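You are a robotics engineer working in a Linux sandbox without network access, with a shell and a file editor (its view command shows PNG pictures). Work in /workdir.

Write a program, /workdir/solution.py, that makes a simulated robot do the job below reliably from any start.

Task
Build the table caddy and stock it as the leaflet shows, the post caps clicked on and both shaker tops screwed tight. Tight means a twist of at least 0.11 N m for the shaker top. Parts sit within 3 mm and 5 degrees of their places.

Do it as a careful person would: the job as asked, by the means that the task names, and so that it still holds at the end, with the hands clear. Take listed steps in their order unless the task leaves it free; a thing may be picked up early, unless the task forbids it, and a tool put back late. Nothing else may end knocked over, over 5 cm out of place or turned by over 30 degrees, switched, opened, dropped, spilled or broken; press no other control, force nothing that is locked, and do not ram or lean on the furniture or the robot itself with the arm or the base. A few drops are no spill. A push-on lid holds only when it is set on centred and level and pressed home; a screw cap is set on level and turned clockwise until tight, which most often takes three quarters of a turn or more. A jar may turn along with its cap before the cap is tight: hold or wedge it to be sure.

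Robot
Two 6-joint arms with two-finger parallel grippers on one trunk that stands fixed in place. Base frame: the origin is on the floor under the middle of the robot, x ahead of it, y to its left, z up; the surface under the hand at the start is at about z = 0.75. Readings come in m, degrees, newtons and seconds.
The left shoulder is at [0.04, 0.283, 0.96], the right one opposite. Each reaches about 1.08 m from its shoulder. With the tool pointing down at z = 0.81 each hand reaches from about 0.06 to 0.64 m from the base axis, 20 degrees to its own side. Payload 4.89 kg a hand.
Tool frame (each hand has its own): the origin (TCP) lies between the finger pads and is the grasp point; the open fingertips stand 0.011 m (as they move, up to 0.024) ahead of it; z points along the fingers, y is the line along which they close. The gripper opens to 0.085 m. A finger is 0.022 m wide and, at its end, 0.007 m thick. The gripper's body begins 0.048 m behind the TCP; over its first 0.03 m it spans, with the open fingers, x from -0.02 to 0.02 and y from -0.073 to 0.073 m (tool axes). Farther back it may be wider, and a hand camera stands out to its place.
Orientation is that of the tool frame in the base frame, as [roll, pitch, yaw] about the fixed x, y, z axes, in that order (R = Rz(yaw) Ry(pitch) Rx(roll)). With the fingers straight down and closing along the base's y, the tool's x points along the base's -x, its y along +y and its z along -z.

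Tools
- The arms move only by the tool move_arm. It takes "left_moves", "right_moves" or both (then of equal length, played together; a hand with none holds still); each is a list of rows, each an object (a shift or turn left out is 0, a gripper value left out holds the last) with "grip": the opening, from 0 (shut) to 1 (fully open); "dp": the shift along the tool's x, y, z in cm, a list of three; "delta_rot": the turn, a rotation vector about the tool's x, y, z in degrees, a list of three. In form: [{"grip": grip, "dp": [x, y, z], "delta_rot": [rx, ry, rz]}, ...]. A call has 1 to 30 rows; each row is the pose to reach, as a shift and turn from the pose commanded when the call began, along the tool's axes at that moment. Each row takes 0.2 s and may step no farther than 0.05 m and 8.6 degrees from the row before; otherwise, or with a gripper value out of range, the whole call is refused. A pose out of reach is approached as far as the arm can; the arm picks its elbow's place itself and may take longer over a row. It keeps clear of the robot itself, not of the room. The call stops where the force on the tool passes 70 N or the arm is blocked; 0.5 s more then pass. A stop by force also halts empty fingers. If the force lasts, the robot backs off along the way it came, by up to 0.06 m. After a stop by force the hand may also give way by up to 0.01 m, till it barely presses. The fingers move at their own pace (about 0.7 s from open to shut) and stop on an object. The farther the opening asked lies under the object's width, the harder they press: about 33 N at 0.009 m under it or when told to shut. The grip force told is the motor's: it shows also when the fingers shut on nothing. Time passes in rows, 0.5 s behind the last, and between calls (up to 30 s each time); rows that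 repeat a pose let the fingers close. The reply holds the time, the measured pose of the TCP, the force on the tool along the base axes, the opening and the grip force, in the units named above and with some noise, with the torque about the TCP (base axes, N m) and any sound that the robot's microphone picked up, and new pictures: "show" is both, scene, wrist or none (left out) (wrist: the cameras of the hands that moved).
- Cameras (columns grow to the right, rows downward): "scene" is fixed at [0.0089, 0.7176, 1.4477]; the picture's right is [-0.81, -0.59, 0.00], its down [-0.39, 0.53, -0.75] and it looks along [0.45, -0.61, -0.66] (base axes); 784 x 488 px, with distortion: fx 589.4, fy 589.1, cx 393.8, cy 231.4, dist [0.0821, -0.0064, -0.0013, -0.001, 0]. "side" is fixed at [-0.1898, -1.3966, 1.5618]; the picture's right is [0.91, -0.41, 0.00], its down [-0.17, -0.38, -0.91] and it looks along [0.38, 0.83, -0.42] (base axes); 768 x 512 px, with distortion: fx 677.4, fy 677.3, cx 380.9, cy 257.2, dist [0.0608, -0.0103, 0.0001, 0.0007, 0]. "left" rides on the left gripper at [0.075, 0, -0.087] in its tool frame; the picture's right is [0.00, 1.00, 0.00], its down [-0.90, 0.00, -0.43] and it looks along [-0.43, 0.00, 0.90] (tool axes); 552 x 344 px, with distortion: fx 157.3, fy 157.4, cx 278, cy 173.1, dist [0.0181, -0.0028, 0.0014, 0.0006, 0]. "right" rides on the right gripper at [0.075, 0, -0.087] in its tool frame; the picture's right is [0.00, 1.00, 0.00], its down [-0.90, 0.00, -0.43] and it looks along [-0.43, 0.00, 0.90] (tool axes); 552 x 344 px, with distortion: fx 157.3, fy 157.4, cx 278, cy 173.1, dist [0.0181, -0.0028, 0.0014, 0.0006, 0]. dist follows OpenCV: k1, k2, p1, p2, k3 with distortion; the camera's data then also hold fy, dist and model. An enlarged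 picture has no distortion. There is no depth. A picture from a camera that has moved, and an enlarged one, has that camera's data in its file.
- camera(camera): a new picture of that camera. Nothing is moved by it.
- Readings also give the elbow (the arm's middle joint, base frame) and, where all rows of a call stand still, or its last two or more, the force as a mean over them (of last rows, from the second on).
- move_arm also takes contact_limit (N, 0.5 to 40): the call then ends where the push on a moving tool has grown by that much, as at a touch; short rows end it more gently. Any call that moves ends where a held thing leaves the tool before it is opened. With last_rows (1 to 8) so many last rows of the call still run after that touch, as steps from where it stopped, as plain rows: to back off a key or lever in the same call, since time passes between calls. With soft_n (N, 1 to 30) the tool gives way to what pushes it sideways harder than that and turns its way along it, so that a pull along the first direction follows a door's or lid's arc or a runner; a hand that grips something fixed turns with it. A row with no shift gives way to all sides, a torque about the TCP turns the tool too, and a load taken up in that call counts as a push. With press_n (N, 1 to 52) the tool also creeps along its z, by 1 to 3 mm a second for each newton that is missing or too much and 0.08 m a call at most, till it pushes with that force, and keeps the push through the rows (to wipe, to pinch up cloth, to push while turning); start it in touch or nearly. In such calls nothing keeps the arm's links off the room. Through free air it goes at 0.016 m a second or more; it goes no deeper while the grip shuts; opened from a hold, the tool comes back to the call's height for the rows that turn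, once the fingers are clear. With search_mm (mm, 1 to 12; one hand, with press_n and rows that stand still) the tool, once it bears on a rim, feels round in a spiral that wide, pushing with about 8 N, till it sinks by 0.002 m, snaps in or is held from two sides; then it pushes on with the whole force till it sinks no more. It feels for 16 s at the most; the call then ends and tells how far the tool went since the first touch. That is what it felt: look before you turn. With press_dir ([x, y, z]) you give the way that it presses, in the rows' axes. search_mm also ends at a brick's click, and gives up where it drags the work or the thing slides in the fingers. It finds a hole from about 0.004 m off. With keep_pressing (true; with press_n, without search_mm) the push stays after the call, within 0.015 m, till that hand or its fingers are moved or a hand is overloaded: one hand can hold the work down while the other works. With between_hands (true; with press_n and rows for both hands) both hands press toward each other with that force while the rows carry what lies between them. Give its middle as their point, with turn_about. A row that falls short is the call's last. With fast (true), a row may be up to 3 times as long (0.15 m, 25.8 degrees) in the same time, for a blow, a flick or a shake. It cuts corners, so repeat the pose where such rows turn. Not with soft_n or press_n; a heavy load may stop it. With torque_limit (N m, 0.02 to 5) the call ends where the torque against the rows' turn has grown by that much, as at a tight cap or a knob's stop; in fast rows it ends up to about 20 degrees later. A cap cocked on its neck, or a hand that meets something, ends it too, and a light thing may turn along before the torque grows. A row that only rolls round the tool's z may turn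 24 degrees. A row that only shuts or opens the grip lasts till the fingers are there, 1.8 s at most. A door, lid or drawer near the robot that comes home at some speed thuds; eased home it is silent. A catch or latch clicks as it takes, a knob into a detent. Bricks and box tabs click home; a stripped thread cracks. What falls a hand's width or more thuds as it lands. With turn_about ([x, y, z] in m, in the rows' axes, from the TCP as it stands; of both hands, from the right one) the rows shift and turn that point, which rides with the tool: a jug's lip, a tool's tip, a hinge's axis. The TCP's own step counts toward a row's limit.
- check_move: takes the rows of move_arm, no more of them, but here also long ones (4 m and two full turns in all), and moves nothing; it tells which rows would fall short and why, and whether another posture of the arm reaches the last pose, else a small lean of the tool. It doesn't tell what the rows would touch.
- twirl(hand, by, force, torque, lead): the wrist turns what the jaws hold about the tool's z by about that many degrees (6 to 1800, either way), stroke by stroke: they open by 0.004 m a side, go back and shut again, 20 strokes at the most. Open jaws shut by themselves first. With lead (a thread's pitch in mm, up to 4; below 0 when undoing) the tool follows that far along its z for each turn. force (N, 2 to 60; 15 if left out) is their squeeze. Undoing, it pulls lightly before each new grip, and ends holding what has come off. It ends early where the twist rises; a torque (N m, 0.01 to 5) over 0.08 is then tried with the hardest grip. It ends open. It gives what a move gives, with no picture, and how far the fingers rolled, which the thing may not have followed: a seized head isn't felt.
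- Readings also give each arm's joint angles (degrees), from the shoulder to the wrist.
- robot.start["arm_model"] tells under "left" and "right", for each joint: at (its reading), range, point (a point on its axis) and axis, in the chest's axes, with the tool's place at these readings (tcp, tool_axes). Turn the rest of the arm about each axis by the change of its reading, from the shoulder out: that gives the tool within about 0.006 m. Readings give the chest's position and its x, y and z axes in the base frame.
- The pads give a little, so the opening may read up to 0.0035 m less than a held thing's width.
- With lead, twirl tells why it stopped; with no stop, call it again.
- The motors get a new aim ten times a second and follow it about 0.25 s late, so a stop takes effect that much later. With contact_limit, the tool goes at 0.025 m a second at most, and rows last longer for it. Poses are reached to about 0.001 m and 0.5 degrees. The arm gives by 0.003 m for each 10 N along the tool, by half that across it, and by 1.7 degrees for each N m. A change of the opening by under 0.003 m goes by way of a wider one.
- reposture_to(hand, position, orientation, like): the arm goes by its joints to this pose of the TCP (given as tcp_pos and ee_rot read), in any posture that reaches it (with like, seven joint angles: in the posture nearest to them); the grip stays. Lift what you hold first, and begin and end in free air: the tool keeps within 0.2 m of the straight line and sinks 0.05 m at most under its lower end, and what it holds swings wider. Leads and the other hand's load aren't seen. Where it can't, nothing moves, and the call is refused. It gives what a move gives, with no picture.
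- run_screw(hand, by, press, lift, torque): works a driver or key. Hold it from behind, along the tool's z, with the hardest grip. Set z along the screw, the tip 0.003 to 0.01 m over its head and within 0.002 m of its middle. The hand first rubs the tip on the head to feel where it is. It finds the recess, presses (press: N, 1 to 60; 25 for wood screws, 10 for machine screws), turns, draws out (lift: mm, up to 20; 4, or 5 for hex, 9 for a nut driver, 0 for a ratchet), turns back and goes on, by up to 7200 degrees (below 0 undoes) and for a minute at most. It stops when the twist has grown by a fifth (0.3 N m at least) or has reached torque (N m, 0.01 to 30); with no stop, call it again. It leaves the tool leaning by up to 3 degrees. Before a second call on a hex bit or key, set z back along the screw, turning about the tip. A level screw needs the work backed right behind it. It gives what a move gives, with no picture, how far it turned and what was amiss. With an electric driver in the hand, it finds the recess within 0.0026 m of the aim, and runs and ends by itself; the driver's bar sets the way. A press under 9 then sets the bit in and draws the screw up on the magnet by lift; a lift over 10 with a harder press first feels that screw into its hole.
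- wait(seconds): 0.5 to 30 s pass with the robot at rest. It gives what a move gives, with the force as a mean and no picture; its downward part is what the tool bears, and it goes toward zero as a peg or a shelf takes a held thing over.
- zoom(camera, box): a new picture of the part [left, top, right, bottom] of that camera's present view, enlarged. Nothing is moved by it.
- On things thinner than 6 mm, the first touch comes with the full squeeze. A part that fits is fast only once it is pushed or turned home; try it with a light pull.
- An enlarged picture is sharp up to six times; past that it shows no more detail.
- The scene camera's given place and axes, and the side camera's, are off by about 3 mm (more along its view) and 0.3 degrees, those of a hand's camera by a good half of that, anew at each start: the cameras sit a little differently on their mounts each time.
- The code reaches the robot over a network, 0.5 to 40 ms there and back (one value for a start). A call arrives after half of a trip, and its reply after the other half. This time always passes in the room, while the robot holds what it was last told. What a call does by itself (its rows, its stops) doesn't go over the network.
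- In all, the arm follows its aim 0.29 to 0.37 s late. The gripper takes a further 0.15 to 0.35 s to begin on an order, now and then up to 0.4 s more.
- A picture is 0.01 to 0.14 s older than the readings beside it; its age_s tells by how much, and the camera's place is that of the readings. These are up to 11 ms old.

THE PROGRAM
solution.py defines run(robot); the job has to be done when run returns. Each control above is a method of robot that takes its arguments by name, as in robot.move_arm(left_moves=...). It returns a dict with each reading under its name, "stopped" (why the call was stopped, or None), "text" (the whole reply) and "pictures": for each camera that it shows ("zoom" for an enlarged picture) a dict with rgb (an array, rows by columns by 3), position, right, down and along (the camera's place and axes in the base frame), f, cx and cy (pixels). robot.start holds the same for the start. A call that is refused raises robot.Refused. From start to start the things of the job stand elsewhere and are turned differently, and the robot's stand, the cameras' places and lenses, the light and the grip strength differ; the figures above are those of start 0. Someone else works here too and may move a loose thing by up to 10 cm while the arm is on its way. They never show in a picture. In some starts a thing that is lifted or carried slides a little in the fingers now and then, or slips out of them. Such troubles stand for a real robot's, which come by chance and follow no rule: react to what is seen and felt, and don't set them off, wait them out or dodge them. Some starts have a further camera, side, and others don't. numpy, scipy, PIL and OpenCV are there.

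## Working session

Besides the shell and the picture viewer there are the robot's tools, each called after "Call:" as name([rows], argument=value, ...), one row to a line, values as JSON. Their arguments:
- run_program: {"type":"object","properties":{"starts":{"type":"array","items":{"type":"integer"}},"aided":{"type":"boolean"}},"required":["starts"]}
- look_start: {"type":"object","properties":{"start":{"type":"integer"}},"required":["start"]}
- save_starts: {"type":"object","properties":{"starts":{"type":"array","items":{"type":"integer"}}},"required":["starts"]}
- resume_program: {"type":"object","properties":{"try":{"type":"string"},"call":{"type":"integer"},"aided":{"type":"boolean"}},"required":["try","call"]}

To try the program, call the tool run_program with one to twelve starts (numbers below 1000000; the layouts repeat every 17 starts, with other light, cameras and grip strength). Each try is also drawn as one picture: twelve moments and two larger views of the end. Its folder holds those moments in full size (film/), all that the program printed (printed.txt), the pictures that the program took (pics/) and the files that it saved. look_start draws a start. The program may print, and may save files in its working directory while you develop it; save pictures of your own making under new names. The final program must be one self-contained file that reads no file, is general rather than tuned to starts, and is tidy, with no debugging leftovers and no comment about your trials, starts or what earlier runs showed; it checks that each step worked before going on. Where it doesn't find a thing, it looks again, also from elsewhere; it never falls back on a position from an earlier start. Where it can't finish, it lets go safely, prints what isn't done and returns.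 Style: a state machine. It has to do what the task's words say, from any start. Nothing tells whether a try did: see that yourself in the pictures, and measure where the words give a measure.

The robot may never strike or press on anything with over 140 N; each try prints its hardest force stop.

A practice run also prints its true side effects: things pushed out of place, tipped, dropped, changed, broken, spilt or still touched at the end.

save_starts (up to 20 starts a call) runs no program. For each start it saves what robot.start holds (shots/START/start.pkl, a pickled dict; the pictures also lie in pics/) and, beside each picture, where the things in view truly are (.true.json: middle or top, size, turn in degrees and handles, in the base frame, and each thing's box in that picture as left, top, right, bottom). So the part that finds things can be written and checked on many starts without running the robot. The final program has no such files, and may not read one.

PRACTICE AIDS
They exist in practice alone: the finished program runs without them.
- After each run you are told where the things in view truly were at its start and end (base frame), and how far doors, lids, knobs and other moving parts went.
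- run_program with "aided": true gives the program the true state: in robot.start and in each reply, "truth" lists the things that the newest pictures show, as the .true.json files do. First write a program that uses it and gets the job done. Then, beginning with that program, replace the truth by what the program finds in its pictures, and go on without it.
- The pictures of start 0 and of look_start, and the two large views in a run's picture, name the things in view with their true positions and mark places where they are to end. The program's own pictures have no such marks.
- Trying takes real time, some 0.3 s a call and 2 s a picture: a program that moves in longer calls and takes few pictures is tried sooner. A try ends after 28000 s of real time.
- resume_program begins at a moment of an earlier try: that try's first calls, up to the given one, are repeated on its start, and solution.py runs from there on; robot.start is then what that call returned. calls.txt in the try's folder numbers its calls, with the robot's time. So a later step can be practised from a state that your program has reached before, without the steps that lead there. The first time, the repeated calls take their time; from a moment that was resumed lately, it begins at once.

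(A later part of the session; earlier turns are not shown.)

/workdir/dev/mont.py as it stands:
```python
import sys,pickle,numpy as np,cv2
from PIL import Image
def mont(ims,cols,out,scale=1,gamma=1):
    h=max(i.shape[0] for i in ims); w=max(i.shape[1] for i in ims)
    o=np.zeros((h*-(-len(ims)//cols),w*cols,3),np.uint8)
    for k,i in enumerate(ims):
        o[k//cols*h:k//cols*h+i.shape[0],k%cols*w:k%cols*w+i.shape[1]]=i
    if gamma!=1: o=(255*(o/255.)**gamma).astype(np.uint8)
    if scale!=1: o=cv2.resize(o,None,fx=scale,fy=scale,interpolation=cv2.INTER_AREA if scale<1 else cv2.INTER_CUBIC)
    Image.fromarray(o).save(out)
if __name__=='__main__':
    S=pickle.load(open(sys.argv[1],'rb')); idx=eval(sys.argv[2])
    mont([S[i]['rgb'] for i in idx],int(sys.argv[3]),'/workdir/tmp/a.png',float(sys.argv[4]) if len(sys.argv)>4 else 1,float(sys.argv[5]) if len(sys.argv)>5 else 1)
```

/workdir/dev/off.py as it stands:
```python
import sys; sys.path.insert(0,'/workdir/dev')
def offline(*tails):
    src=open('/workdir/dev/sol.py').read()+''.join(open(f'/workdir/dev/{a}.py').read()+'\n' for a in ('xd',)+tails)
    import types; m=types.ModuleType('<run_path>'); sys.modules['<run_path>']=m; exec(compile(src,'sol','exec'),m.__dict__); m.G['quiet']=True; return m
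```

```bash
cd /workdir; cat dev/src/70_grasp.py dev/src/75_hands.py
```

```text
# --------------------------------------------------------------------- grasps

Grasp = collections.namedtuple("Grasp", "tool width poise")
Plan = collections.namedtuple("Plan", "cost arm grasp tool opening")


def pinch(point, width, bite, lean=0, poise=np.eye(4)):
    """A grasp from above that closes along a part's y, its fingertips reaching past a point by bite (all in mm).

    The hand leans towards the part's x by so many degrees.  Poise is the part's pose, relative to
    its seat, at which it is let go."""
    tool = shift(*np.array(point) * MM) @ spin(Y, lean) @ DOWN @ shift(z=bite * MM - fingertip(width * MM))
    return Grasp(tool, width * MM, poise)


def both_ways(grasps):
    return [grasp._replace(tool=grasp.tool @ spin(Z, turn)) for grasp in grasps for turn in (0, 180)]


def corner_pinch(kind, tip, rise, depth, lean=13):
    """The handle leaves the fingers only an upper corner of a pack, which is tipped outwards to offer more of it."""
    length, width, height = (kind.shape.high - kind.shape.low) / MM
    poise = shift(x=0.5 * MM, z=rise * MM) @ turned(np.eye(4), np.radians(tip) * Y, length / 2 * MM * X)
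    grasp = pinch((49.3, 0, height + rise - depth), width, 0, lean)
    return Grasp(inv(poise) @ grasp.tool @ shift(x=-0.011), grasp.width, poise)


POT_PINCHES = both_ways([pinch((x, 0, SHOULDER), 40.8, 7.3, lean) for x, lean in ((0, 0), (3, 0), (4, 10))])
SETTING_GRASPS = {
    LONG: both_ways([pinch((x, 0, 55), 5, 24) for x in (0, 74, 84)]),
    END: both_ways([pinch((x, 0, 55), 5, 24) for x in (0, 25)]),
    HANDLE: [pinch((0, 0, 150), 5, 44)],
    DIVIDER: both_ways([pinch((x, 0, 55), 5, bite, lean) for x, bite, lean in ((25, 22, 20), (28, 13, 0))]),
    CAP: [pinch((x, 0, 14.5), 24, bite, lean) for x, bite, lean in ((0, 11, 0), (0, 8, 0), (3, 7, 20), (-3, 7, -20))],
    TOP: [pinch((0, 0, 16.3), 35, 10)],
    WAD: both_ways([corner_pinch(WAD, 2.5, 1.5, 20), corner_pinch(WAD, 2.8, 6, 20)]),
    CARTON: both_ways([corner_pinch(CARTON, 4.2, 13.5, 10), corner_pinch(CARTON, 4.5, 17, 11)]),
    **dict.fromkeys(POTS, POT_PINCHES),
    SHAKER: [grasp._replace(tool=spin(Z, turn) @ grasp.tool) for grasp in [pinch((0, 0, TIGHT + 16.3), 35, 10)] for turn in range(0, 90, 15)]}


def turns(kind):
    """The turns about its upright axis that leave a part as it was."""
    return spin(Z, np.arange(0, 360, 15 if kind in LIDS else 90 if kind in POTS else 180))


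@functools.cache
def any_grasps(kind):
    """Grasps from all sides, across each extent of a part that the fingers can span."""
    centre, half, _ = kind.shape.solids[0]
    grasps = []
    for closing, first in [(Y, -Z)] + [(Z, Y)] * (kind in (*BOARDS, CARTON)):
        width, shifts = 2 * half @ closing, [0] if half[0] < 0.04 else [0, 0.028 - half[0], half[0] - 0.028]
        for way, x in itertools.product(at(spin(closing, np.arange(0, 360, 22.5)), first), shifts):
            point = centre + x * X
            depth = np.min((half + np.sign(way) * (point - centre)) / np.maximum(np.abs(way), 1e-6))
            for bite in depth + np.array([1.3 - 2.5 * max(way[2], 0), 4]) * MM if kind in LIDS or depth < 0.008 else (0.011, 0.024):
                grasps.append(Grasp(frame(closing, way, point + way * (bite - depth - fingertip(width))), width, np.eye(4)))
    return both_ways(grasps)


# ------------------------------------------------------------ taking and setting

MEETINGS = pose(Rotation.random(4000, 0).as_matrix(), RANDOM.uniform((0.36, -0.15, 1.02), (0.52, 0.15, 1.14), (4000, 3)))


def hands_gap(poses, giving, taking):
    """For each pose of a taking hand in the frame of a giving one, their least gap as one comes and the other goes."""
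    gaps = np.full(len(poses), 0.006)
    for back in np.arange(0, 0.07, 0.015):
        for mine, theirs, between in [(giving, taking + 0.014 * (back > 0), poses @ shift(z=-back)), (giving + 0.01, taking, shift(z=back) @ poses)]:
            for (first, _), (second, _) in itertools.product(hand(mine), hand(theirs)):
                gaps = np.minimum(gaps, first.gap(second, between, 0.006))
    return gaps


class Hands(Finder):
    """Taking hold of parts and setting them down."""

    def sweep_gap(self, body, tools, way, lengths, ignore=()):
        """For each tool pose, the least gap on a straight way that starts there."""
        poses = np.stack([moved(tools, way * length) for length in lengths], 1)
        return self.world.gap(body, poses.reshape(-1, 4, 4), ignore, 0.006).reshape(len(tools), -1).min(1)

    def stand_off(self, body, T, way, margin, ignore=(), least=0.0):
        """The first pose on a straight way from T where the body has the margin all round."""
        poses = moved(T, way * np.arange(least, 0.24, 0.006)[:, None])
        return poses[np.argmax(np.append(self.world.gap(body, poses[:-1], ignore, margin) >= margin, True))]

    def takings(self, arm, part, grasp):
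        """The ways, as plans, in which the arm can take the part with this grasp."""
        tools = part.pose @ turns(part.kind) @ grasp.tool
        tools = tools[np.min([arm.slack(T) for T in (tools, tools @ shift(z=-0.08), moved(tools, 0.08 * Z))], 0) > 2]
        if len(tools):
            tools = tools[self.sweep_gap(hand(grasp.width), tools, Z, (0, 0.02, 0.045), [part]) > 0.8 * MM]
        if len(tools):
            other = self.world.other(arm).parking
            tools = tools[np.min([self.world.elbow_room(arm, hand(OPEN), T, other) for T in (tools, tools @ shift(z=-0.08))], 0) > 0.02]
        plans = []
        for play in (0.014, 0.007):
            if len(tools) and not plans:
                gaps = self.sweep_gap(hand(grasp.width + play), tools, -tools[:, :3, 2], np.arange(0, 0.1, 0.012))
                costs = 0.05 * self.effort(arm, tools) + 0.006 / np.maximum(gaps, MM)
                plans = [Plan(cost, arm, grasp, tool, grasp.width + play) for cost, tool, gap in zip(costs, tools, gaps) if gap > 1.5 * MM]
        return plans

    def headroom(self, seat):
        """The rise that takes a part from its seat clear of the caddy."""
        return Z * (max(part.hull[:, 2].max() for part in self.parts if part is self.base or part.seat is not None) + 0.03 - seat[2, 3])

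    def settings(self, arm, part, grasp, seat):
        """The tool poses, and their costs, with which the arm can set the part on its seat with this grasp."""
        tools = seat @ turns(part.kind) @ grasp.poise @ grasp.tool
        tools = tools[np.minimum(arm.slack(tools), arm.slack(moved(tools, self.headroom(seat)))) > 2]
        if not len(tools):
            return tools, np.zeros(0)
        gaps = self.sweep_gap(hand(grasp.width + 0.004), tools, Z, np.arange(0, 0.1, 0.016), [part])
        costs = 0.006 / np.maximum(gaps, MM) + 6 / np.minimum(arm.slack(tools), 20)
        return tools[gaps > 0.6 * MM], costs[gaps > 0.6 * MM]

    def setting(self, arm, seat, inertia=0.1):
        """The tool pose with which the arm sets its load, as it sits in the fingers, on a seat; None if there is none.

        A pose will do that leaves the load a short drop.  With more inertia, one near the present pose is preferred."""
        options = []
        for drop in (0, 2, 4):
            tools, costs = self.settings(arm, arm.load, arm.load.grasp, moved(seat, drop * MM * Z))
            if len(tools):
                options += zip(costs + 4 * drop + inertia * self.effort(arm, tools), moved(tools, -drop * MM * Z))
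        return min(options, key=lambda option: option[0], default=(None, None))[1]

    def plan(self, part, seat):
        """The best way to take a part so that it can be set on its seat; None if there is none."""
        plans = []
        for (rank, grasp), (order, arm) in itertools.product(enumerate(SETTING_GRASPS[part.kind]), enumerate(self.handiest(part.middle))):
            handicap = 1.5 * (rank // 2) + 2 * order
            if not plans or handicap + 2.3 < min(plan.cost for plan in plans):
                costs = self.settings(arm, part, grasp, seat)[1]
                plans += [plan._replace(cost=plan.cost + costs.min() + handicap) for plan in self.takings(arm, part, grasp)] if len(costs) else []
        return min(plans, key=lambda plan: plan.cost, default=None)

    def detour(self, part, seat=None):
        """A way to take a part so as to set it down more upright, to hand it over, or at least to lay it where there is more room."""
        plans = [plan for grasp in any_grasps(part.kind) if (part.pose @ turns(part.kind) @ grasp.tool)[:, 2, 2].min() < -0.6
                 for arm in self.arms for plan in self.takings(arm, part, grasp) if tilt(plan.tool) > 125]
        best = {}
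        for plan in sorted(plans, key=lambda plan: plan.cost + 0.05 * (180 - tilt(plan.tool)) + 100 * norm(plan.tool[:3, 3] - part.middle)):
            best.setdefault((plan.arm, id(plan.grasp)), plan)
        for way in self.ways_on(part, seat):
            for plan in best.values():
                if way(plan.arm, plan.grasp) is not None:
                    return plan
        return None

    def ways_on(self, part, seat):
        """What may be done, best first, with a part that cannot go straight to its seat: each a function of the arm and its grasp."""
        lying = level(part.kind.shape, part.pose)
        yield self.resting(part, np.eye(4), seat)
        if tilt(lying) > 135:
            yield self.resting(part, spin(X, 90), seat)
        if seat is not None and part.kind not in LIDS:
            yield lambda arm, grasp: self.meeting(arm, part, grasp, seat)
        if tilt(lying) > 45 and seat is not None:
            yield self.resting(part, lying, seat)
        yield self.resting(part, lying)

    def resting(self, part, attitude, seat=None):
        """A function that gives, for an arm and its grasp, the tool pose that sets the part on a free spot in this attitude, or None.

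        With a seat, the spot is one from which the part can be taken on with ease."""
        shape, spots = part.kind.shape, [] if part.kind in BOARDS else self.world.free_spots(part)
        rest = pose(attitude[:3, :3]) @ shift(*-shape.middle)
        rests = spin(Z, np.arange(0, 360, 30)) @ moved(rest, -apply(rest, shape.hull)[:, 2].min() * Z)
        handy = functools.cache(lambda k, j: seat is None or self.could_take(part, moved(rests[j], spots[k]), seat))

        def way(arm, grasp):
            tools = rests @ max(turns(part.kind) @ grasp.tool, key=lambda T: tilt(rest @ T).round())
            body = hand(grasp.width + 0.008)
            drop = max(2.5 * MM - apply(tools[0], body[0][0].hull)[:, 2].min(), 0)
            for k, spot in enumerate(spots if tilt(tools[0]) > 120 and drop < 7 * MM else []):
                there = moved(tools, spot + drop * Z)
                usable = np.min([arm.slack(T) for T in (there, there @ shift(z=-0.08), moved(there, 0.1 * Z))], 0) > 8
                if usable.any():
                    usable[usable] = ((self.sweep_gap(body, there[usable], Z, (0, 0.03, 0.06), [part]) > 1.5 * MM)
                                      & (self.world.elbow_room(arm, hand(OPEN), there[usable], self.world.other(arm).parking) > 0.02))
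                for j in sorted(np.flatnonzero(usable), key=self.effort(arm, there).__getitem__)[:4]:
                    if handy(k, j):
                        return there[j]
            return None

        return way

    def blocker(self, part, seat):
        """The loose part that stands most in the hand's way to this one; None if moving those about would not help."""
        others = [other for other in self.loose(*KIT) if other is not part and other.gap(part, 0.15) < 0.15]
        self.parts[:] = [other for other in self.parts if other not in others]
        plan = others and self.approach(part, seat)
        self.parts += others
        if not plan:
            return None
        way = plan.tool @ pose(p=np.outer(np.arange(0, -0.1, -0.02), Z))
        return min(others, key=lambda other: min(other.kind.shape.gap(shape, inv(other.pose) @ way, 0.1).min() for shape, _ in hand(plan.opening)))

    def approach(self, part, seat):
        """A way to take a part, straight to its seat if it has one and that can be done; None if there is none."""
        return (seat is not None and self.plan(part, seat)) or self.detour(part, seat)

    def could_take(self, part, T, seat):
        """Whether the part, if it were at a pose, could be taken with ease to its seat, or be righted by a quarter turn."""
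        actual, part.pose = part.pose, T
        if tilt(T) > 45:
            grasps = [grasp for grasp in any_grasps(part.kind) if 220 < tilt(grasp.tool) + tilt(T) < 250]
            able = any(self.takings(arm, part, grasp) for grasp in grasps for arm in self.arms)
        else:
            able = (plan := self.plan(part, seat)) is not None and plan.cost < 12
        part.pose = actual
        return able

    def meeting(self, giver, part, grasp, seat):
        """For a handover: the giver's tool pose, and the taker's plan with its tool pose in the part's frame; None if there is none."""
        taker, back, standing = self.world.other(giver), shift(z=-0.08), self.resting(part, np.eye(4))
        poses = MEETINGS @ shift(*-part.kind.shape.middle)
        poses = poses[(tilt(poses) < (30 if part.kind in POTS else 180))
                      & (np.minimum(giver.slack(poses @ grasp.tool), giver.slack(poses @ grasp.tool @ back)) > 10)]
        for onward in SETTING_GRASPS[part.kind]:
            if not len(self.settings(taker, part, onward, seat)[0]) and standing(taker, onward) is None:
                continue
            tools = (part.kind.flips[:, None] @ turns(part.kind) @ onward.tool).reshape(-1, 4, 4)
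            gaps = hands_gap(inv(grasp.tool) @ tools, grasp.width, onward.width)
            for tool in tools[np.argsort(-gaps)][:min(6, np.sum(gaps > 2 * MM))]:
                slack = np.minimum(taker.slack(poses @ tool), taker.slack(poses @ tool @ back))
                usable = poses[slack > 10]
                for T in usable[np.argsort(self.effort(giver, usable @ grasp.tool) + self.effort(taker, usable @ tool))][:12]:
                    if (self.world.gap(hand(OPEN), T @ np.stack([grasp.tool, tool, tool @ back]), [part]).min() > 0.029
                            and self.world.elbow_room(giver, hand(OPEN), (T @ grasp.tool)[None], taker.parking)[0] > 0.029
                            and self.world.elbow_room(taker, hand(onward.width), (T @ tool @ back)[None], T @ grasp.tool)[0] > 0.029):
                        return T @ grasp.tool, Plan(0, taker, onward, tool, onward.width + 0.014)
        return None

    def seize(self, plan, part):
        """Bring the open hand over the part, make sure that it is still there, and close the fingers on it."""
        arm, tool, name = plan.arm, plan.tool, part.kind.name
        self.travel(arm, self.stand_off(hand(plan.opening), tool, -tool[:3, 2], 0.014, least=0.07), plan.opening, rest=2)
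        if not self.still_there(arm, part, at(tool, 0.012 * Z)):
            raise Trouble(f"the {name} is not where it was")
        if arm.ease(tool, 4) > 2.5 * MM:
            raise Trouble(f"the hand met something on its way to the {name}")
        arm.settle(tool)
        if abs(arm.grip(0) - plan.grasp.width) > 2.5 * MM:
            raise Trouble(f"the fingers did not close on the {name}")
        middle = at(inv(plan.grasp.tool), part.kind.shape.middle)
        offset = (at(inv(arm.tcp) @ tool, middle) - middle) * (1, 0, 1)
        arm.load, part.grasp = part, plan.grasp._replace(tool=plan.grasp.tool @ shift(*-offset))
        part.pose = arm.tcp @ part.held

    def withdraw(self, arm):
        """Draw the hand out till it has room all round: upwards, or back along its fingers if that is freer."""
        body, ways = arm.body(), [Z] if arm.load else [Z, -arm.aim[:3, 2]]
        way = max(ways, key=lambda way: self.sweep_gap(body, arm.aim[None], way, np.arange(0.006, 0.08, 0.012), [arm.load])[0])
        arm.follow(self.stand_off(body, arm.aim, way, 0.015, [arm.load]), step=0.012)

    def hover(self, arm, tool):
        """Bring the load straight above where the tool pose would set it."""
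        self.travel(arm, self.stand_off(arm.body(), tool, Z, 0.024, [arm.load]), rest=2)

    def lower(self, arm, tool, limit=3, play=4.5 * MM):
        """Lower the load till it stands, at most some play above the tool pose."""
        if arm.ease(moved(tool, -2.5 * MM * Z), limit) > play + 2.5 * MM:
            raise Trouble(f"the {arm.load.kind.name} does not go down to its place")

    def release(self, arm):
        part, arm.load = arm.load, None
        arm.grip(arm.width + 0.005)
        return part

    def put_down(self, arm, tool):
        self.hover(arm, tool)
        self.lower(arm, tool, play=0.01)
        part = self.release(arm)
        self.withdraw(arm)
        part.sure = False

    def hand_over(self, giver, tool, plan):
        part = giver.load
        self.travel(giver, tool, rest=2)
        labelled = part.pose
        self.refit_load(giver, self.watch(part))
        now = min(part.pose @ part.kind.flips, key=lambda T: angle_between(T, labelled))
        self.seize(plan._replace(tool=now @ plan.tool), part)
        giver.load = None
        giver.grip(giver.width + 0.01)
        giver.follow(giver.aim @ shift(z=-0.08), step=0.012)
        self.park(giver)
```

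```bash
cd /workdir; cat dev/src/80_fitter.py dev/src/90_job.py
```

```text
# ------------------------------------------------------------- fitting the parts

# For each board: the heights over its seat (mm) at which it enters a slot, and by how many degrees it is tipped there.
ENTRIES = {LONG: [(55, 1.2)], END: [(55, 1.2)], HANDLE: [(27.5, 1.2)], DIVIDER: [(55, 1.2), (27.5, 0)]}
# The twist (N m) at which a top counts as tight; the middle of a pot's pocket, and the degrees that the pot can turn in it.
TIGHT_TWIST, POCKET, WEDGED = 0.2, np.array([86.8, 26.8]) * MM, 27


class Fitter(Hands):
    """The joints of the caddy: slots, click caps and threads; and setting right what sits askew."""

    def strain(self, arm):
        """The upward push on a held board and its twist in its own plane, each as a share of what counts as catching."""
        return np.array([arm.force[2] / 2.5, arm.moment @ arm.load.pose[:3, 1] / 0.11])

    def thread(self, arm, tool, level, tip):
        """Lower a board into its slots, tipped so that its ends enter in turn; where it catches, feel round in a spiral.

        Gives the tool pose that fits."""
        board, lead = tool @ arm.load.held, arm.load.kind.shape.high[0] / MM * math.radians(tip)
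        tipped = turned(tool, math.copysign(math.radians(tip), -arm.load.grasp.tool[0, 3]) * board[:3, 1], board[:3, 3])
        height = deepest = level + lead + 1
        if arm.sink_to(moved(tipped, height * MM * Z)):
            calm, catches, centre, aside = self.strain(arm), 0, 0 * X, 0 * X
            while catches < 14:
                height -= 1.1
                arm.inch(moved(tipped, aside + height * MM * Z))
                push, twist = self.strain(arm) - calm
                if max(push, abs(twist)) > 1:
                    if height < deepest - 2:
                        deepest, catches, centre = height, 0, aside
                    height, catches = height + 3, catches + 1
                    aside = centre + at(spin(Z, 137.5 * catches), 0.4 * math.sqrt(catches) * MM * X)
                elif height < level - lead - 4:
                    arm.follow(moved(tool, aside + (height - lead) * MM * Z), rest=0)
                    return moved(tool, aside)
        raise Trouble(f"the {arm.load.kind.name} does not enter its slots")

    def slide_in(self, arm, tool):
        for level, tip in ENTRIES[arm.load.kind]:
            tool = self.thread(arm, tool, level, tip)
        self.lower(arm, tool, 6)

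    def stand_in(self, arm, tool):
        """Stand a pot or a pack in its pocket; where it catches on the rim, try a little to each side."""
        for x, y in ((0, 0), (3, 0), (-3, 0), (0, 2.5), (0, -2.5)):
            aside = self.base.pose[:3, :3] @ (x * MM, y * MM, 0)
            arm.follow(moved(tool, aside + (arm.aim - tool)[2, 3] * Z), rest=0)
            if not arm.ease(moved(tool, aside + 0.02 * Z), 4):
                if arm.sink_to(moved(tool, 3 * MM * Z)):
                    return self.lower(arm, tool)
                break
            arm.follow(moved(arm.aim, 4 * MM * Z), rest=0)
        raise Trouble(f"the {arm.load.kind.name} does not enter its pocket")

    def click_on(self, arm, tool):
        """Press a cap on to its stud till it is heard to snap."""
        if arm.sink_to(moved(tool, 0.011 * Z)):
            for limit in (25, 35):
                heard = len(self.link.heard)
                arm.ease(moved(tool, -0.0004 * limit * Z), limit, step=0.002)
                if any("snap" in sound or "click" in sound for sound in self.link.heard[heard:]):
                    arm.follow(arm.tcp)
                    return
        raise Trouble("the post cap did not click on")

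    def free_arcs(self, arm, top, seat):
        """Tool poses all round a top, and for each the degrees of the clockwise stroke that the hand has room for from there."""
        grasp = SETTING_GRASPS[TOP][0]
        tools = seat @ spin(Z, np.arange(0, -360, -7.5)) @ grasp.tool
        free = arm.slack(tools) > 3
        if free.any():
            free[free] = self.sweep_gap(hand(grasp.width + 0.007), tools[free], Z, (0, 0.01, 0.04), [top]) > 2.5 * MM
        lengths = np.array([np.argmin(np.append(np.roll(free, -k), False)) for k in range(len(free))])
        return tools, 7.5 * (lengths - 1)

    def settings(self, arm, part, grasp, seat):
        """For a top, the hand also needs room to start the thread."""
        if part.kind is not TOP:
            return super().settings(arm, part, grasp, seat)
        tools, degrees = self.free_arcs(arm, part, seat)
        usable = (degrees > 40) & (tilt(grasp.tool) > 165) & (arm.slack(moved(tools, self.headroom(seat))) > 2)
        tops = tools[usable] @ inv(grasp.tool)
        return pose(rotation(swing(tops[:, :3, 2], Z)) @ tops[:, :3, :3], seat[:3, 3]) @ grasp.tool, 150 / np.minimum(degrees[usable], 120)

    def set_on_neck(self, arm, tool):
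        """Rest a top on its pot's neck, and start its thread."""
        if not arm.sink_to(moved(tool, 0.014 * Z)) or not 0.001 < arm.ease(tool, 3, step=0.002) < 0.008:
            raise Trouble("the shaker top does not rest on its pot")
        start = arm.aim
        if self.stroke(arm, 40, -4 * MM * Z, 8):
            arm.follow(start)
            raise Trouble("the shaker top sits cocked on its pot")

    def stroke(self, arm, degrees, push, step):
        """Turn a top clockwise while aiming off by a push.  Tells whether its twist rose to that of a tight one."""
        rows = moved(arm.aim, push) @ spin(Z, np.r_[0, np.arange(0, degrees, step), degrees])
        return not arm.play([*rows, arm.aim @ spin(Z, degrees)], torque_limit=TIGHT_TWIST)

    def regrip(self, arm, tool):
        """Open the fingers round a top, roll the hand to a pose, and close them again."""
        grasp = SETTING_GRASPS[TOP][0]
        roll = arm.side * (arm.posture(arm.aim)[0][5] - arm.posture(tool)[0][5])
        arm.play(list(arm.aim @ spin(Z, np.linspace(0, roll, 2 + int(abs(roll) / 20)))), grasp.width + 0.007)
        if norm((arm.aim - tool)[:3, 3]) > 0.1 * MM:
            arm.follow(tool)
        if abs(arm.grip(0) - grasp.width) > 2.5 * MM:
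            raise Trouble("the fingers did not close on the shaker top")
        arm.load.grasp = grasp

    def screw_home(self, arm, seat, home):
        """Screw the held top down till it is tight; slowly where that may be soon.

        Its pot, slid to the middle of the pocket, turns along till its corners are wedged, and is turned back afterwards."""
        x, y, z = (inv(self.base.pose) @ seat)[:3, 3]
        middle = self.base.pose @ shift(*np.sign((x, y)) * POCKET, z)
        arm.follow(moved(arm.aim, (middle - seat)[:3, 3]), step=0.002)
        tools, arcs = self.free_arcs(arm, arm.load, middle)
        start, degrees, tight, turned_by = tools[arcs.argmax()], min(arcs.max(), 120), False, 0
        if degrees < 30:
            raise Trouble("the hand has no room to turn the shaker top")
        while not tight and turned_by < 1200:
            self.regrip(arm, start)
            tight = self.stroke(arm, degrees, -5 * MM * Z, 3 if turned_by + degrees > 500 or arm.load.failures else 8)
            turned_by += degrees
        self.regrip(arm, start @ spin(Z, WEDGED))
        arm.follow(start @ spin(Z, WEDGED / 2), moved(start, (home - start)[:3, 3] * (1, 1, 0)), step=0.002)
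        if not tight:
            raise Trouble("the shaker top does not get tight")

    def nudge(self, part, seat):
        """Grip a part where it stands in the caddy, and shift it to its seat.  Tells whether the hand could get at it."""
        if plan := self.plan(part, seat):
            self.seize(plan, part)
            goal = min(seat @ turns(part.kind) @ part.grasp.tool, key=lambda T: angle_between(T, plan.tool))
            goal = moved(goal, (plan.arm.aim - goal)[2, 3] * Z + 0.4 * MM * Z)
            if not plan.arm.ease(goal, 8, step=0.001):
                plan.arm.settle(goal)
            self.release(plan.arm)
            self.withdraw(plan.arm)
        return bool(plan)

    def drag(self, pack, seat):
        """Press two fingertips on a pack's top, and slide it to its seat.  Tells whether the hand could get at it."""
        error = inv(seat) @ pack.pose
        outward = 1.5 * MM * np.sign(pack.seat[1, 3]) * Y
        start = pose(error[:3, :3], error[:3, 3] * (1, 0.5, 0) + outward)
        tools = seat @ start @ spin(Z, np.array([90, 270])) @ pinch((0, 0, pack.kind.shape.high[2] / MM), 60, 0).tool
        options = [(arm, tool) for arm in self.handiest(pack.middle) for tool in tools[np.argsort(self.effort(arm, tools))]
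                   if min(arm.slack(tool), arm.slack(moved(tool, 0.12 * Z))) > 2
                   and self.sweep_gap(hand(0.06), tool[None], Z, np.arange(0, 0.1, 0.016), [pack])[0] > 0.6 * MM]
        if not options:
            return False
        arm, tool = options[0]
        self.travel(arm, self.stand_off(hand(0.06), tool, Z, 0.014), 0.06)
        if arm.ease(moved(tool, -2 * MM * Z), 3) < 7 * MM:
            arm.play([arm.aim] * 6, press_n=7)
            way = seat[:3, :3] @ (-error[:3, 3] * (1, 1, 0))
            goal = moved(turned(arm.aim, turn_between(pack.pose, seat) * Z, arm.aim[:3, 3]), way + 1.6 * MM * unit(way))
            arm.follow(goal, step=0.001, rest=2, press_n=7)
            arm.follow(moved(arm.aim, 6 * MM * Z))
        self.withdraw(arm)
        return True


# ---------------------------------------------------------------------- the job

class Job(Fitter):
    """The state machine.  Each state is a method that does its work and returns the next state."""

    MOST_TROUBLES, MOST_FAILURES, MOST_SECONDS = 40, 9, 2800

    def __init__(self, robot):
        super().__init__(robot)
        self.part = self.seat = None
        self.strays, self.capped, self.doubted = [], [], []
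        self.passed = self.troubles = 0

    def run(self):
        state = self.survey
        while state:
            try:
                state = state()
            except Trouble as trouble:
                print(f"Trouble: {trouble}.")
                self.troubles += 1
                hopeful = self.troubles < self.MOST_TROUBLES and self.link.readings["clock"] < self.MOST_SECONDS
                state = None if state == self.stop else self.recover if hopeful else self.stop
        self.report()

    def open_seats(self, step):
        filled = [part.seat for part in self.parts] + self.capped
        return [(kind, seat) for kind, seat in step if not any(seat is other for other in filled)]

    def holder(self):
        return next((arm for arm in self.arms if arm.load), None)

    def untightened(self):
        return [part for part in self.parts if part.kind is TOP and not part.loose]

    def pot_under(self, seat):
        return min((part for part in self.parts if part.kind in POTS and not part.loose), key=lambda pot: norm((pot.seat - seat)[:3, 3]))

    def target(self):
        """Where the part at hand is to go, in the base frame of the robot; None if it is only to be moved aside."""
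        if self.seat is not None and self.part.kind is TOP:
            return self.pot_under(self.seat).pose @ shift(z=TIGHT * MM)
        return None if self.seat is None else self.base.pose @ self.seat

    def raise_arms(self):
        for arm in self.arms:
            arm.follow(moved(arm.aim, max(1.12 - arm.aim[2, 3], 0) * Z))

    def survey(self):
        """Find the base, and all else that a sweep of the table shows."""
        self.raise_arms()
        self.take_stock(*self.find_base())
        return self.count

    def relocate(self):
        """The caddy has been moved: sweep about its old place till it is found, and measure it closely."""
        self.raise_arms()
        x, y, _ = self.base.middle
        for row in np.clip(x + np.array([0, -0.08, 0.08]), *SWEEPS[1:]):
            result = self.match_caddy(facing(self.sweep(row, y)[0], self.base.middle), 50)
            if result.support > 0.33:
                self.move_caddy(result.pose)
                self.base.sure = True
                self.world.note_relief()
                self.view_caddy([])
                return self.carry if self.holder() else self.choose
        raise Trouble("the caddy is not to be seen")

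    def count(self):
        """Look closely at each loose part, and look again for those that are missing."""
        while suspects := [part for part in self.loose(*KIT) if not part.sure]:
            self.study(min(suspects, key=lambda part: norm(part.middle - self.handiest(part.middle)[0].aim[:3, 3])))
        for kind, number in KIT.items():
            while len(self.loose(kind)) < number:
                self.seek(kind)
        return self.choose

    def choose(self):
        """Pick the next part and its seat, in the order of the leaflet; a step that is complete is inspected first."""
        self.part = self.seat = None
        for top in self.untightened():
            self.part, self.seat = top, top.seat
            return self.resume
        for number, step in enumerate(STEPS):
            options = [(part, seat) for kind, seat in self.open_seats(step) for part in self.loose(kind) or [self.seek(kind)]]
            if options:
                self.part, self.seat = min(options, key=lambda option: (option[0].failures, tilt(option[0].pose) < 12))
                return self.take
            if number == self.passed:
                return self.inspect
        return self.stop

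    def hindrance(self, part, target):
        """A loose part that leans on this one, or stands where this one is to go."""
        for other in self.loose(*KIT):
            leans = tilt(other.pose) > tilt(part.pose) + 12 and other.gap(part, 0.003) < 0.002
            blocks = target is not None and other.gap(Part(part.kind, target), 0.003) < 0.002
            if other is not part and (leans or blocks):
                return other
        return None

    def take(self):
        """Pick up the part at hand; if something is in the way, that is moved aside first."""
        part = self.part = self.confirm(self.part)
        if part.failures > self.MOST_FAILURES:
            raise Trouble(f"the {part.kind.name} has been tried too often")
        target = self.target()
        hindrance = self.hindrance(part, target)
        if not hindrance and (plan := self.approach(part, target)):
            self.seize(plan, part)
            self.withdraw(plan.arm)
            return self.regrasp if part.kind in LIDS and 3 < tilt(part.pose) < 45 and target is not None else self.carry
        part.failures += 1
        if not (hindrance := hindrance or self.blocker(part, target)):
            raise Trouble(f"the hand cannot get at the {part.kind.name}")
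        self.part, self.seat, self.world.wanted = hindrance, None, part
        return self.take

    def carry(self):
        """Bring the part over its seat; if the grasp does not allow that, put it down or hand it over."""
        arm, part, target = self.holder(), self.part, self.target()
        if target is not None and (tool := self.setting(arm, target)) is not None:
            self.hover(arm, tool)
            return self.fit
        self.refit_load(arm)
        part.failures += 1
        for way in self.ways_on(part, target) if part.failures <= self.MOST_FAILURES else []:
            found = way(arm, part.grasp)
            if isinstance(found, tuple):
                self.hand_over(arm, *found)
                return self.carry
            if found is not None:
                self.put_down(arm, found)
                return self.choose
        raise Trouble(f"the {part.kind.name} cannot be brought to its place")

    def regrasp(self):
        """Set the part down level, to measure it and take it anew; where there is no room for that, go on as it is."""
        arm, part = self.holder(), self.part
        part.failures += 1
        tool = self.resting(part, np.eye(4), self.target())(arm, part.grasp)
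        if tool is None:
            return self.carry
        self.put_down(arm, tool)
        return self.choose

    def fit(self):
        """Measure the part in the fingers, and join it to the caddy."""
        arm, part = self.holder(), self.part
        watcher = None
        if part.kind in (*BOARDS, *PACKS) or part.failures or not self.still_there(arm, self.base, self.target()[:3, 3], 0.1):
            watcher = self.watch(part, apply(self.base.pose, [(a * POST[0] * MM, b * POST[1] * MM, STUD * MM) for a, b in CORNERS]))
        if watcher:
            self.refit_base(self.caddy_views(watcher))
        if not self.refit_load(arm, watcher) and part.failures < 3:
            return self.regrasp
        if part.kind is TOP:
            pot = self.pot_under(self.seat)
            self.examine(pot, [self.peek(looker, pot.middle + 0.02 * Z, 0.045) for looker in (arm, watcher) if looker])
        target = self.target()
        tool = self.setting(arm, target, inertia=1.2)
        if tool is None:
            return self.carry
        if angle_between(tool, arm.aim) > 20 or norm((tool - arm.aim)[:2, 3]) > 0.02:
            raise Trouble(f"the {part.kind.name} has shifted in the fingers")
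        arm.follow(moved(tool, (arm.aim - tool)[2, 3] * Z))
        if part.kind in BOARDS:
            self.slide_in(arm, tool)
        elif part.kind is CAP:
            self.click_on(arm, tool)
        elif part.kind is TOP:
            self.set_on_neck(arm, tool)
        else:
            self.stand_in(arm, tool)
        part.seat, part.failures = self.seat, 0
        if part.kind is TOP:
            return self.screw
        self.release(arm).pose = target
        self.withdraw(arm)
        return self.choose

    def screw(self):
        """Screw a top tight.  From then on, the pot and its top are one part."""
        arm, pot = self.holder(), self.pot_under(self.seat)
        self.screw_home(arm, self.target(), self.base.pose @ self.seat)
        self.release(arm)
        self.withdraw(arm)
        pot.kind, pot.pose, pot.failures = SHAKER, self.base.pose @ pot.seat, 0
        self.parts.remove(self.part)
        self.capped.append(self.seat)
        return self.choose

    def resume(self):
        """Take hold again of a top that was set on its pot but is not tight yet."""
        top, pot = self.part, self.pot_under(self.seat)
        self.view_caddy([])
        if not self.found_seated(top):
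            raise Trouble("the shaker top is not on its pot")
        pot.pose = moved(self.base.pose @ pot.seat, (top.pose - self.base.pose @ top.seat)[:3, 3] * (1, 1, 0))
        if not (plan := self.plan(top, self.target())):
            raise Trouble("the hand cannot get at the shaker top")
        self.seize(plan, top)
        return self.screw

    def askew(self, part, millimetres=2, degrees=3):
        """Whether a part that has play in the caddy is off its seat by more than so much."""
        error = inv(self.base.pose @ part.seat) @ part.pose
        shifted = part.kind in (*POTS, *PACKS) and norm(error[:2, 3]) > millimetres * MM
        return shifted or (part.kind in (DIVIDER, *POTS, *PACKS) and abs(heading(error)) > degrees)

    def inspect(self):
        """Look at what the last step has fitted.  Lids were checked by sound and twist; here it is what they may have shifted."""
        kinds = [kind for kind, _ in STEPS[self.passed]]
        kinds = {CAP: [DIVIDER], TOP: [SHAKER], WAD: PACKS}.get(kinds[0], kinds)
        parts = [part for part in self.parts if part.seat is not None and part.kind in kinds]
        views = self.view_caddy([part for part in parts if part.kind not in BOARDS])
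        for part in parts:
            if not (self.examine(part, views) or part.kind is SHAKER or self.found_seated(part)):
                raise Trouble(f"the {part.kind.name} is not on its seat")
        self.strays = [part for part in parts if self.askew(part) and part.failures < 4]
        if self.strays:
            return self.adjust
        self.passed += 1
        return self.choose

    def adjust(self):
        """Set right the parts that the inspection found askew."""
        for part in self.strays:
            part.failures += 1
            if not (self.drag if part.kind in PACKS else self.nudge)(part, self.base.pose @ part.seat):
                part.failures = 4
        return self.inspect

    def recover(self):
        """Get both hands clear, and put in doubt what was believed of the part at hand."""
        for arm in self.arms:
            if arm.load and not arm.load.loose:
                self.release(arm)
            arm.grip(0 if arm.load else min(arm.width + 0.006, OPEN))
            self.withdraw(arm)
        if self.part:
            self.part.failures += 1
            self.part.sure = bool(self.holder())
            if self.part.failures > self.MOST_FAILURES:
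                return self.stop
        if not self.base.sure:
            return self.relocate if len(self.parts) > 1 else self.survey
        if self.holder():
            return self.regrasp if self.part.kind in LIDS or self.part.failures % 3 == 2 else self.carry
        if self.part not in self.parts or not self.part.loose:
            return self.choose
        eludes = self.part.failures > 2 and self.part.grasp is None and self.part.kind in KIT
        return self.doubt if eludes and self.part not in self.doubted else self.take

    def doubt(self):
        """A part that keeps eluding the hand may be something else: if one more of its kind is found, the less likely one goes."""
        self.doubted.append(self.part)
        self.parts.remove(min(self.seek(self.part.kind), self.part, key=lambda part: part.likeness))
        return self.choose

    def stop(self):
        """Put down whatever is held, and draw both hands clear."""
        for arm in self.arms:
            if arm.load:
                tool = self.resting(arm.load, level(arm.load.kind.shape, arm.load.pose))(arm, arm.load.grasp)
                if tool is not None:
                    self.hover(arm, tool)
                arm.ease(moved(arm.aim, (TABLE - arm.load.hull[:, 2].min() - 0.003) * Z), 3)
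                self.release(arm)
            self.withdraw(arm)
        for arm in self.arms:
            self.park(arm)

    def report(self):
        undone = [f"one {kind.name} is not fitted" for step in STEPS for kind, _ in self.open_seats(step)]
        undone += ["one shaker top is not tight" for _ in self.untightened()]
        undone += [f"one {part.kind.name} may be askew" for part in self.parts if part.seat is not None and self.askew(part, 3, 5)]
        print("Not done: " + "; ".join(undone) + "." if undone else "The caddy is built and stocked.")


def run(robot):
    Job(robot).run()
```

```bash
cd /workdir; ls; ls runs 2>/dev/null | tail -20; cat dev/ov.py | head -60; cat tmp/t13.py; cat tmp/t12.py
```

```text
dev
pics
runs
shots
solution.py
start0
tmp
045_start84
046_start77
047_start77
048_start101
048_start87
048_start90
048_start91
048_start93
048_start94
048_start97
048_start99
049_start104
049_start105
049_start108
049_start113
049_start114
049_start115
049_start117
049_start118
049_start135
import sys,glob; sys.path.insert(0,'/workdir/dev')
from off import offline
from mont import *
import cv2
m=offline()
def draw(v,shape,T,others,col=(0,255,0),img=None):
    img=v.rgb.copy() if img is None else img
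    e=v.edges(shape,T,3,others)
    if e:
        for p in v.project(e.points): cv2.circle(img,tuple(int(round(x*16)) for x in p),20,col,-1,cv2.LINE_AA,4)
    return img
def load(pat): return [(f,m.undump(f)) for f in sorted(glob.glob('/workdir/runs/'+pat))]
if __name__=='__main__':
    out=[]
    for pat in sys.argv[1].split(','):
      for f,(name,a,k,r) in load(pat):
        sh=a[0].shape if name=='identify' else a[0]; oth=a[3] if name=='identify' else a[4]
        for v in a[2]:
            e=v.edges(sh,r.pose,3,oth)
            if e and (len(sys.argv)<5 or np.abs(v.project(m.at(r.pose,sh.middle))-v.size/2).max()<120): out.append(draw(v,sh,r.pose,oth))
    print(len(out)); mont(out,int(sys.argv[2]),'/workdir/tmp/a.png',float(sys.argv[3]),0.8)
import sys,glob; sys.path.insert(0,'dev')
from off import offline
m=offline(); globals().update({k:v for k,v in m.__dict__.items() if not k.startswith('__') and k!='print'})
fs=[f for p in '101/rec/0120 101/rec/0498 101/rec/0528 101/rec/0558 101/rec/0588 97/rec/0448 97/rec/0574 97/rec/0604 97/rec/0636 97/rec/0666 97/rec/0531 97/rec/0132 99/rec/0106 99/rec/0130'.split() for f in glob.glob('runs/048_start%s*study*'%p)]
recs=[undump(f) for f in fs]
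for bore in (3.7,4.2,4.4,4.6,4.8,5.0):
    sh=lid_shape(12,10.8,8.3,14.5,bore,2.6); out=[]
    for _,a,k,r in recs:
        kind,guess,views,others=a
        T=moved(turned(r.pose,math.pi*r.pose[:3,1],at(r.pose,sh.middle)),-3.7*MM*Z)
        q=fit(sh,T,views,freedom(3,10),others,(10,6,4,3,2)); out.append(q.support)
    print(bore,np.array(out))
print('up ',np.array([r.support for *_,r in recs]))
import sys,glob; sys.path.insert(0,'dev')
from off import offline
m=offline(); globals().update({k:v for k,v in m.__dict__.items() if not k.startswith('__') and k!='print'})
for f in sorted(glob.glob('runs/048*/rec/*study_CAP*')+glob.glob('runs/048*/rec/*study_TOP*')):
    _,a,k,r=undump(f); kind,guess,views,others=a; sh=kind.shape
    if min(tilt(r.pose),180-tilt(r.pose))>8: continue
    out=[]
    for flip in (0,1):
        T=turned(r.pose,flip*math.pi*r.pose[:3,1],at(r.pose,sh.middle))
        fs=[fit(sh,moved(T,Z*z*MM),views,freedom(3,10),others,(10,6,4,3,2)) for z in (-4,0,4)]
        q=max(fs,key=lambda q:q.support)
        lv=fit(sh,level(sh,q.pose),views,freedom((2,2,0.2),(0.1,0.1,3)),others,(6,4,3,2))
        out.append('t%3.0f z%5.1f s%.2f n%d | lv %.2f'%(tilt(q.pose),apply(q.pose,sh.hull)[:,2].min()*1e3-750,q.support,q.count,lv.support))
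    print(f[9:].replace('/rec/',' ')[:26],'   '.join(out))
```

```bash
cd /workdir; cat dev/xd.py; cat dev/lg.sh; cat dev/off.py
```

```text
import pickle, time, glob, io, os, sys, gzip, traceback
np.set_printoptions(precision=2,suppress=True,linewidth=200)
def desc(T): return '(%.1f %.1f %.1f) yaw %.1f tilt %.1f'%(*(T[:3,3]*1000),heading(T),tilt(T))
def upright(x,y,z,yaw): return shift(x,y,z)@spin(Z,yaw)
def rel(A,B):
    D=inv(A)@B; return 'd=(%.1f %.1f %.1f) r=(%.1f %.1f %.1f)'%(*(D[:3,3]*1e3),*np.degrees(turn_between(np.eye(4),D)))
def fm(a): return 'F=%s M=%s w=%.1f'%(a.force,a.moment,a.width*1e3)
def said(L): return ' | '.join(s for s in L.readings['text'].split('\n') if not s.startswith(('left_','right_','clock','chest','left joints','right joints')))[:300]
G={'n':0,'t0':time.time(),'link':None,'quiet':False}
def log(*a):
    if G['quiet']: return print(*a)
    with open('log.txt','a') as f: print(*a,file=f)
_print=print
def print(*a,**k):
    if 'file' not in k and not G['quiet']: log('!!',G['n'],*a); a=(G['n'],)+a
    _print(*a,**k)
_call=Link.call
def call(self,name,**k):
    G['n']+=1; G['link']=self; r=_call(self,name,**k)
    for s in r['text'].splitlines():
        if s.startswith('heard'): log('!! sound',G['n'],s)
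    return r
Link.call=call
STATIC={k:v for k,v in globals().items() if isinstance(v,(Kind,Shape))}
STATIC.update({k+'.shape':v.shape for k,v in list(STATIC.items()) if isinstance(v,Kind)})
STATIC.update({'seat%d_%d'%(i,j):s for i,st in enumerate(STEPS) for j,(k,s) in enumerate(st)})
CLASSES={k:v for k,v in globals().items() if isinstance(v,type) and v.__module__==Kind.__module__}
def dump(path,obj,extra={}):
    ids={id(v):k for k,v in {**STATIC,**CLASSES}.items()}; ids.update(extra)
    class P(pickle.Pickler):
        def persistent_id(self,o):
            if isinstance(o,Shape) and id(o) not in ids: return next((('finger',w) for w in FING if FING[w] is o),None)
            return ids.get(id(o))
    os.makedirs(os.path.dirname(path),exist_ok=True)
    with gzip.open(path,'wb',1) as f: P(f).dump(obj)
FING={}
_fs=finger_shape
def finger_shape(w): FING[w]=_fs(w); return FING[w]
def undump(path,robot=None):
    G['dir']=os.path.dirname(os.path.dirname(path))
    class U(pickle.Unpickler):
        def persistent_load(self,k): return finger_shape(k[1]) if isinstance(k,tuple) else {'robot':robot,'none':None,**STATIC,**CLASSES}[k]
    return U(gzip.open(path,'rb')).load()
_vi=View.__init__
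def vi(self,*a,**k): _vi(self,*a,**k); self.n=G['n']-G.get('n0',0)*0
View.__init__=vi
View.__getstate__=lambda self:{k:v for k,v in self.__dict__.items() if k not in('rgb','tone','hues','grain','_maps')}
PICS={}
def picfile(v):
    import json
    if G['dir'] not in PICS:
        fs=glob.glob(G['dir']+'/pics/*zoom.json'); js=[json.load(open(f)) for f in fs]
        PICS[G['dir']]=(fs,np.array([[*np.array(j['position'])*1e3,j['f'],j['cx'],j['cy'],int(os.path.basename(f).split('_')[0])*1e-3] for j,f in zip(js,fs)]))
    fs,K=PICS[G['dir']]; v.file=fs[np.abs(K-[*v.given[:3,3]*1e3,v.focal,*v.centre,v.n*1e-3]).sum(1).argmin()][:-4]+'png'; return v.file
def vs(self,d):
    from PIL import Image
    self.__dict__.update(d); self._maps={}; self.rgb=np.array(Image.open(picfile(self)).convert('RGB'))
    self.tone=cv2.GaussianBlur(np.sqrt(self.rgb.astype(np.float32)+8),(0,0),0.8)
View.__setstate__=vs
_play=Arm.play
def play(self,poses,width=None,**o):
    want=poses[-1]; L=self.link; ok='exc'
    try: ok=_play(self,poses,width,**o); return ok
    finally: log('   ',G['n'],'%.1f'%L.readings['clock'],self.name[0],len(poses),'' if width is None else 'w%.0f'%(width*1e3),' '.join('%s=%.3g'%(k[:7],v) for k,v in o.items()),ok,(self.tcp[:3,3]*1e3).round(1),'err',((self.tcp-want)[:3,3]*1e3).round(1),np.degrees(turn_between(want,self.tcp)).round(1),fm(self),said(L)[:140])
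Arm.play=play
def kname(sh): return ([k for k,v in STATIC.items() if v is sh or isinstance(v,Shape) and v.core.shape==sh.core.shape and np.allclose(v.core,sh.core)]+['BASE.shape'])[0][:-6] if not any(v is sh for v in STATIC.values()) else [k for k,v in STATIC.items() if v is sh][0][:-6]
Shape.__getstate__=lambda self:{k:v for k,v in self.__dict__.items() if k not in('_samples','probes')}
def recorded(name):
    f=globals()[name]
    def g(*a,**k):
        r=f(*a,**k); who=sys._getframe(1).f_code.co_name
        if who in('study','still_there','match_caddy','resume','refit_load','examine','turn_back','calibrate'):
            sh=a[0].shape if isinstance(a[0],Kind) else a[0]; T=a[1][0] if np.ndim(a[1])==3 else a[1]; G['k']=G.get('k',0)+1
            log(' >',G['n'],who,kname(sh),'sup %.2f n %d'%(r.support,r.count),rel(T,r.pose),desc(r.pose),'col %.2f'%colouring(a[0],r.pose,a[2]) if name=='identify' else '')
            if not G['quiet']: dump('./rec/%04d_%s_%s_%d.pkl'%(G['n'],who,kname(sh),G['k']),(name,a,k,r))
        return r
    globals()[name]=g
for name in('fit','best_fit','identify'): recorded(name)
_detect=detect
def detect(kind,*a,**k):
    r=_detect(kind,*a,**k); log(' > detect',kind.name,' '.join('%.2f(%.0f %.0f t%.0f)'%(s,*at(T,kind.shape.middle)[:2]*1e3,tilt(T)) for s,T in r[:6]))
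    if not G['quiet']: G['k']=G.get('k',0)+1; dump('./rec/%04d_detect_%s_%d.pkl'%(G['n'],kname(kind.shape),G['k']),('detect',(kind,a[0],a[1].astype(np.float16),*a[2:]),{},r))
    return r
def staged(name):
    f=getattr(Job,name)
    def g(self):
        L=self.link; log('==',G['n'],name,'%.0fs'%L.readings['clock'],'real %.0f cpu %.0f'%(time.time()-G['t0'],time.process_time()),self.part.kind.name if self.part else '')
        if G['n'] and not G['quiet']:
            L.readings.pop('pictures',None); L.readings.pop('truth',None)
            dump('./ck/%04d_%s_%.1f.pkl'%(G['n'],name,L.readings['clock']),(self,name,G['n']),{id(L.robot):'robot',id(self.world.room):'none',id(self.world.clutter):'none'})
        return f(self)
    setattr(Job,name,g)
for name in 'survey relocate count choose take carry regrasp fit screw resume inspect adjust recover doubt stop'.split(): staged(name)
_seize=Hands.seize
def seize(self,plan,part):
    log(' > seize',part.kind.name,plan.arm.name,'cost %.1f open %.0f'%(plan.cost,plan.opening*1e3),'tool',desc(plan.tool),'grasp',desc(plan.grasp.tool)); return _seize(self,plan,part)
Hands.seize=seize
def restore(path,robot=None):
    job,name,n=undump(path,robot); job.world.__dict__.setdefault('table',np.zeros(GRID.shape[:2],bool)); job.world.__dict__.setdefault('wanted',None); job.world.note_relief(); G['n']=n
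    for a in job.arms:
        if np.ndim(a.doubt)==0: a.doubt=Arm.SCATTER
    job.__dict__.pop('askew',None); job.__dict__.setdefault('capped',[])
    for p in job.parts: p.pose=trued(p.pose); p.__dict__.setdefault('likeness',1.5)
    job.__dict__.setdefault('doubted',[])
    return job,name
def run(robot):
    if robot.start['clock']>1:
        want=open('/workdir/dev/resume.txt').read().split()
        path=[f for w in want for f in glob.glob('/workdir/runs/%s*/ck/%04d_%s*_%.1f.pkl'%(w.split(':')[0],int(w.split(':')[1]),w.split(':')[2],robot.start['clock']))][0]
        job,name=restore(path,robot); _print('resume',path)
        def first():
            del job.survey; return getattr(job,name)
        job.survey=first; job.MOST_SECONDS=robot.start['clock']+500
    else: job=Job(robot)
    try: job.run()
    finally:
        b=job.base.pose
        log('END %.0fs real %.0f cpu %.0f'%(job.link.readings['clock'],time.time()-G['t0'],time.process_time()),'base',desc(b))
        for p in job.parts:
            if p.seat is not None: log('  final',p.kind.name,rel(b@p.seat,p.pose))
#!/bin/bash
# lg.sh RUN from to : log lines for call range
awk -v a=$2 -v b=$3 '{n=0; for(i=1;i<=3;i++) if($i ~ /^[0-9]+$/){n=$i;break} if(n) last=n; if(last>=a && last<=b) print}' /workdir/runs/$1*/log.txt | sed -e 's/  */ /g' -e 's/\[ /[/g' -e 's/stopped in row \([0-9]*\) ([a-z]* hand): /STOP\1 /' -e 's/the force on the tool changed by as much.*/touch/' | cut -c1-${4:-190}
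import sys; sys.path.insert(0,'/workdir/dev')
def offline(*tails):
    src=open('/workdir/dev/sol.py').read()+''.join(open(f'/workdir/dev/{a}.py').read()+'\n' for a in ('xd',)+tails)
    import types; m=types.ModuleType('<run_path>'); sys.modules['<run_path>']=m; exec(compile(src,'sol','exec'),m.__dict__); m.G['quiet']=True; return m
```

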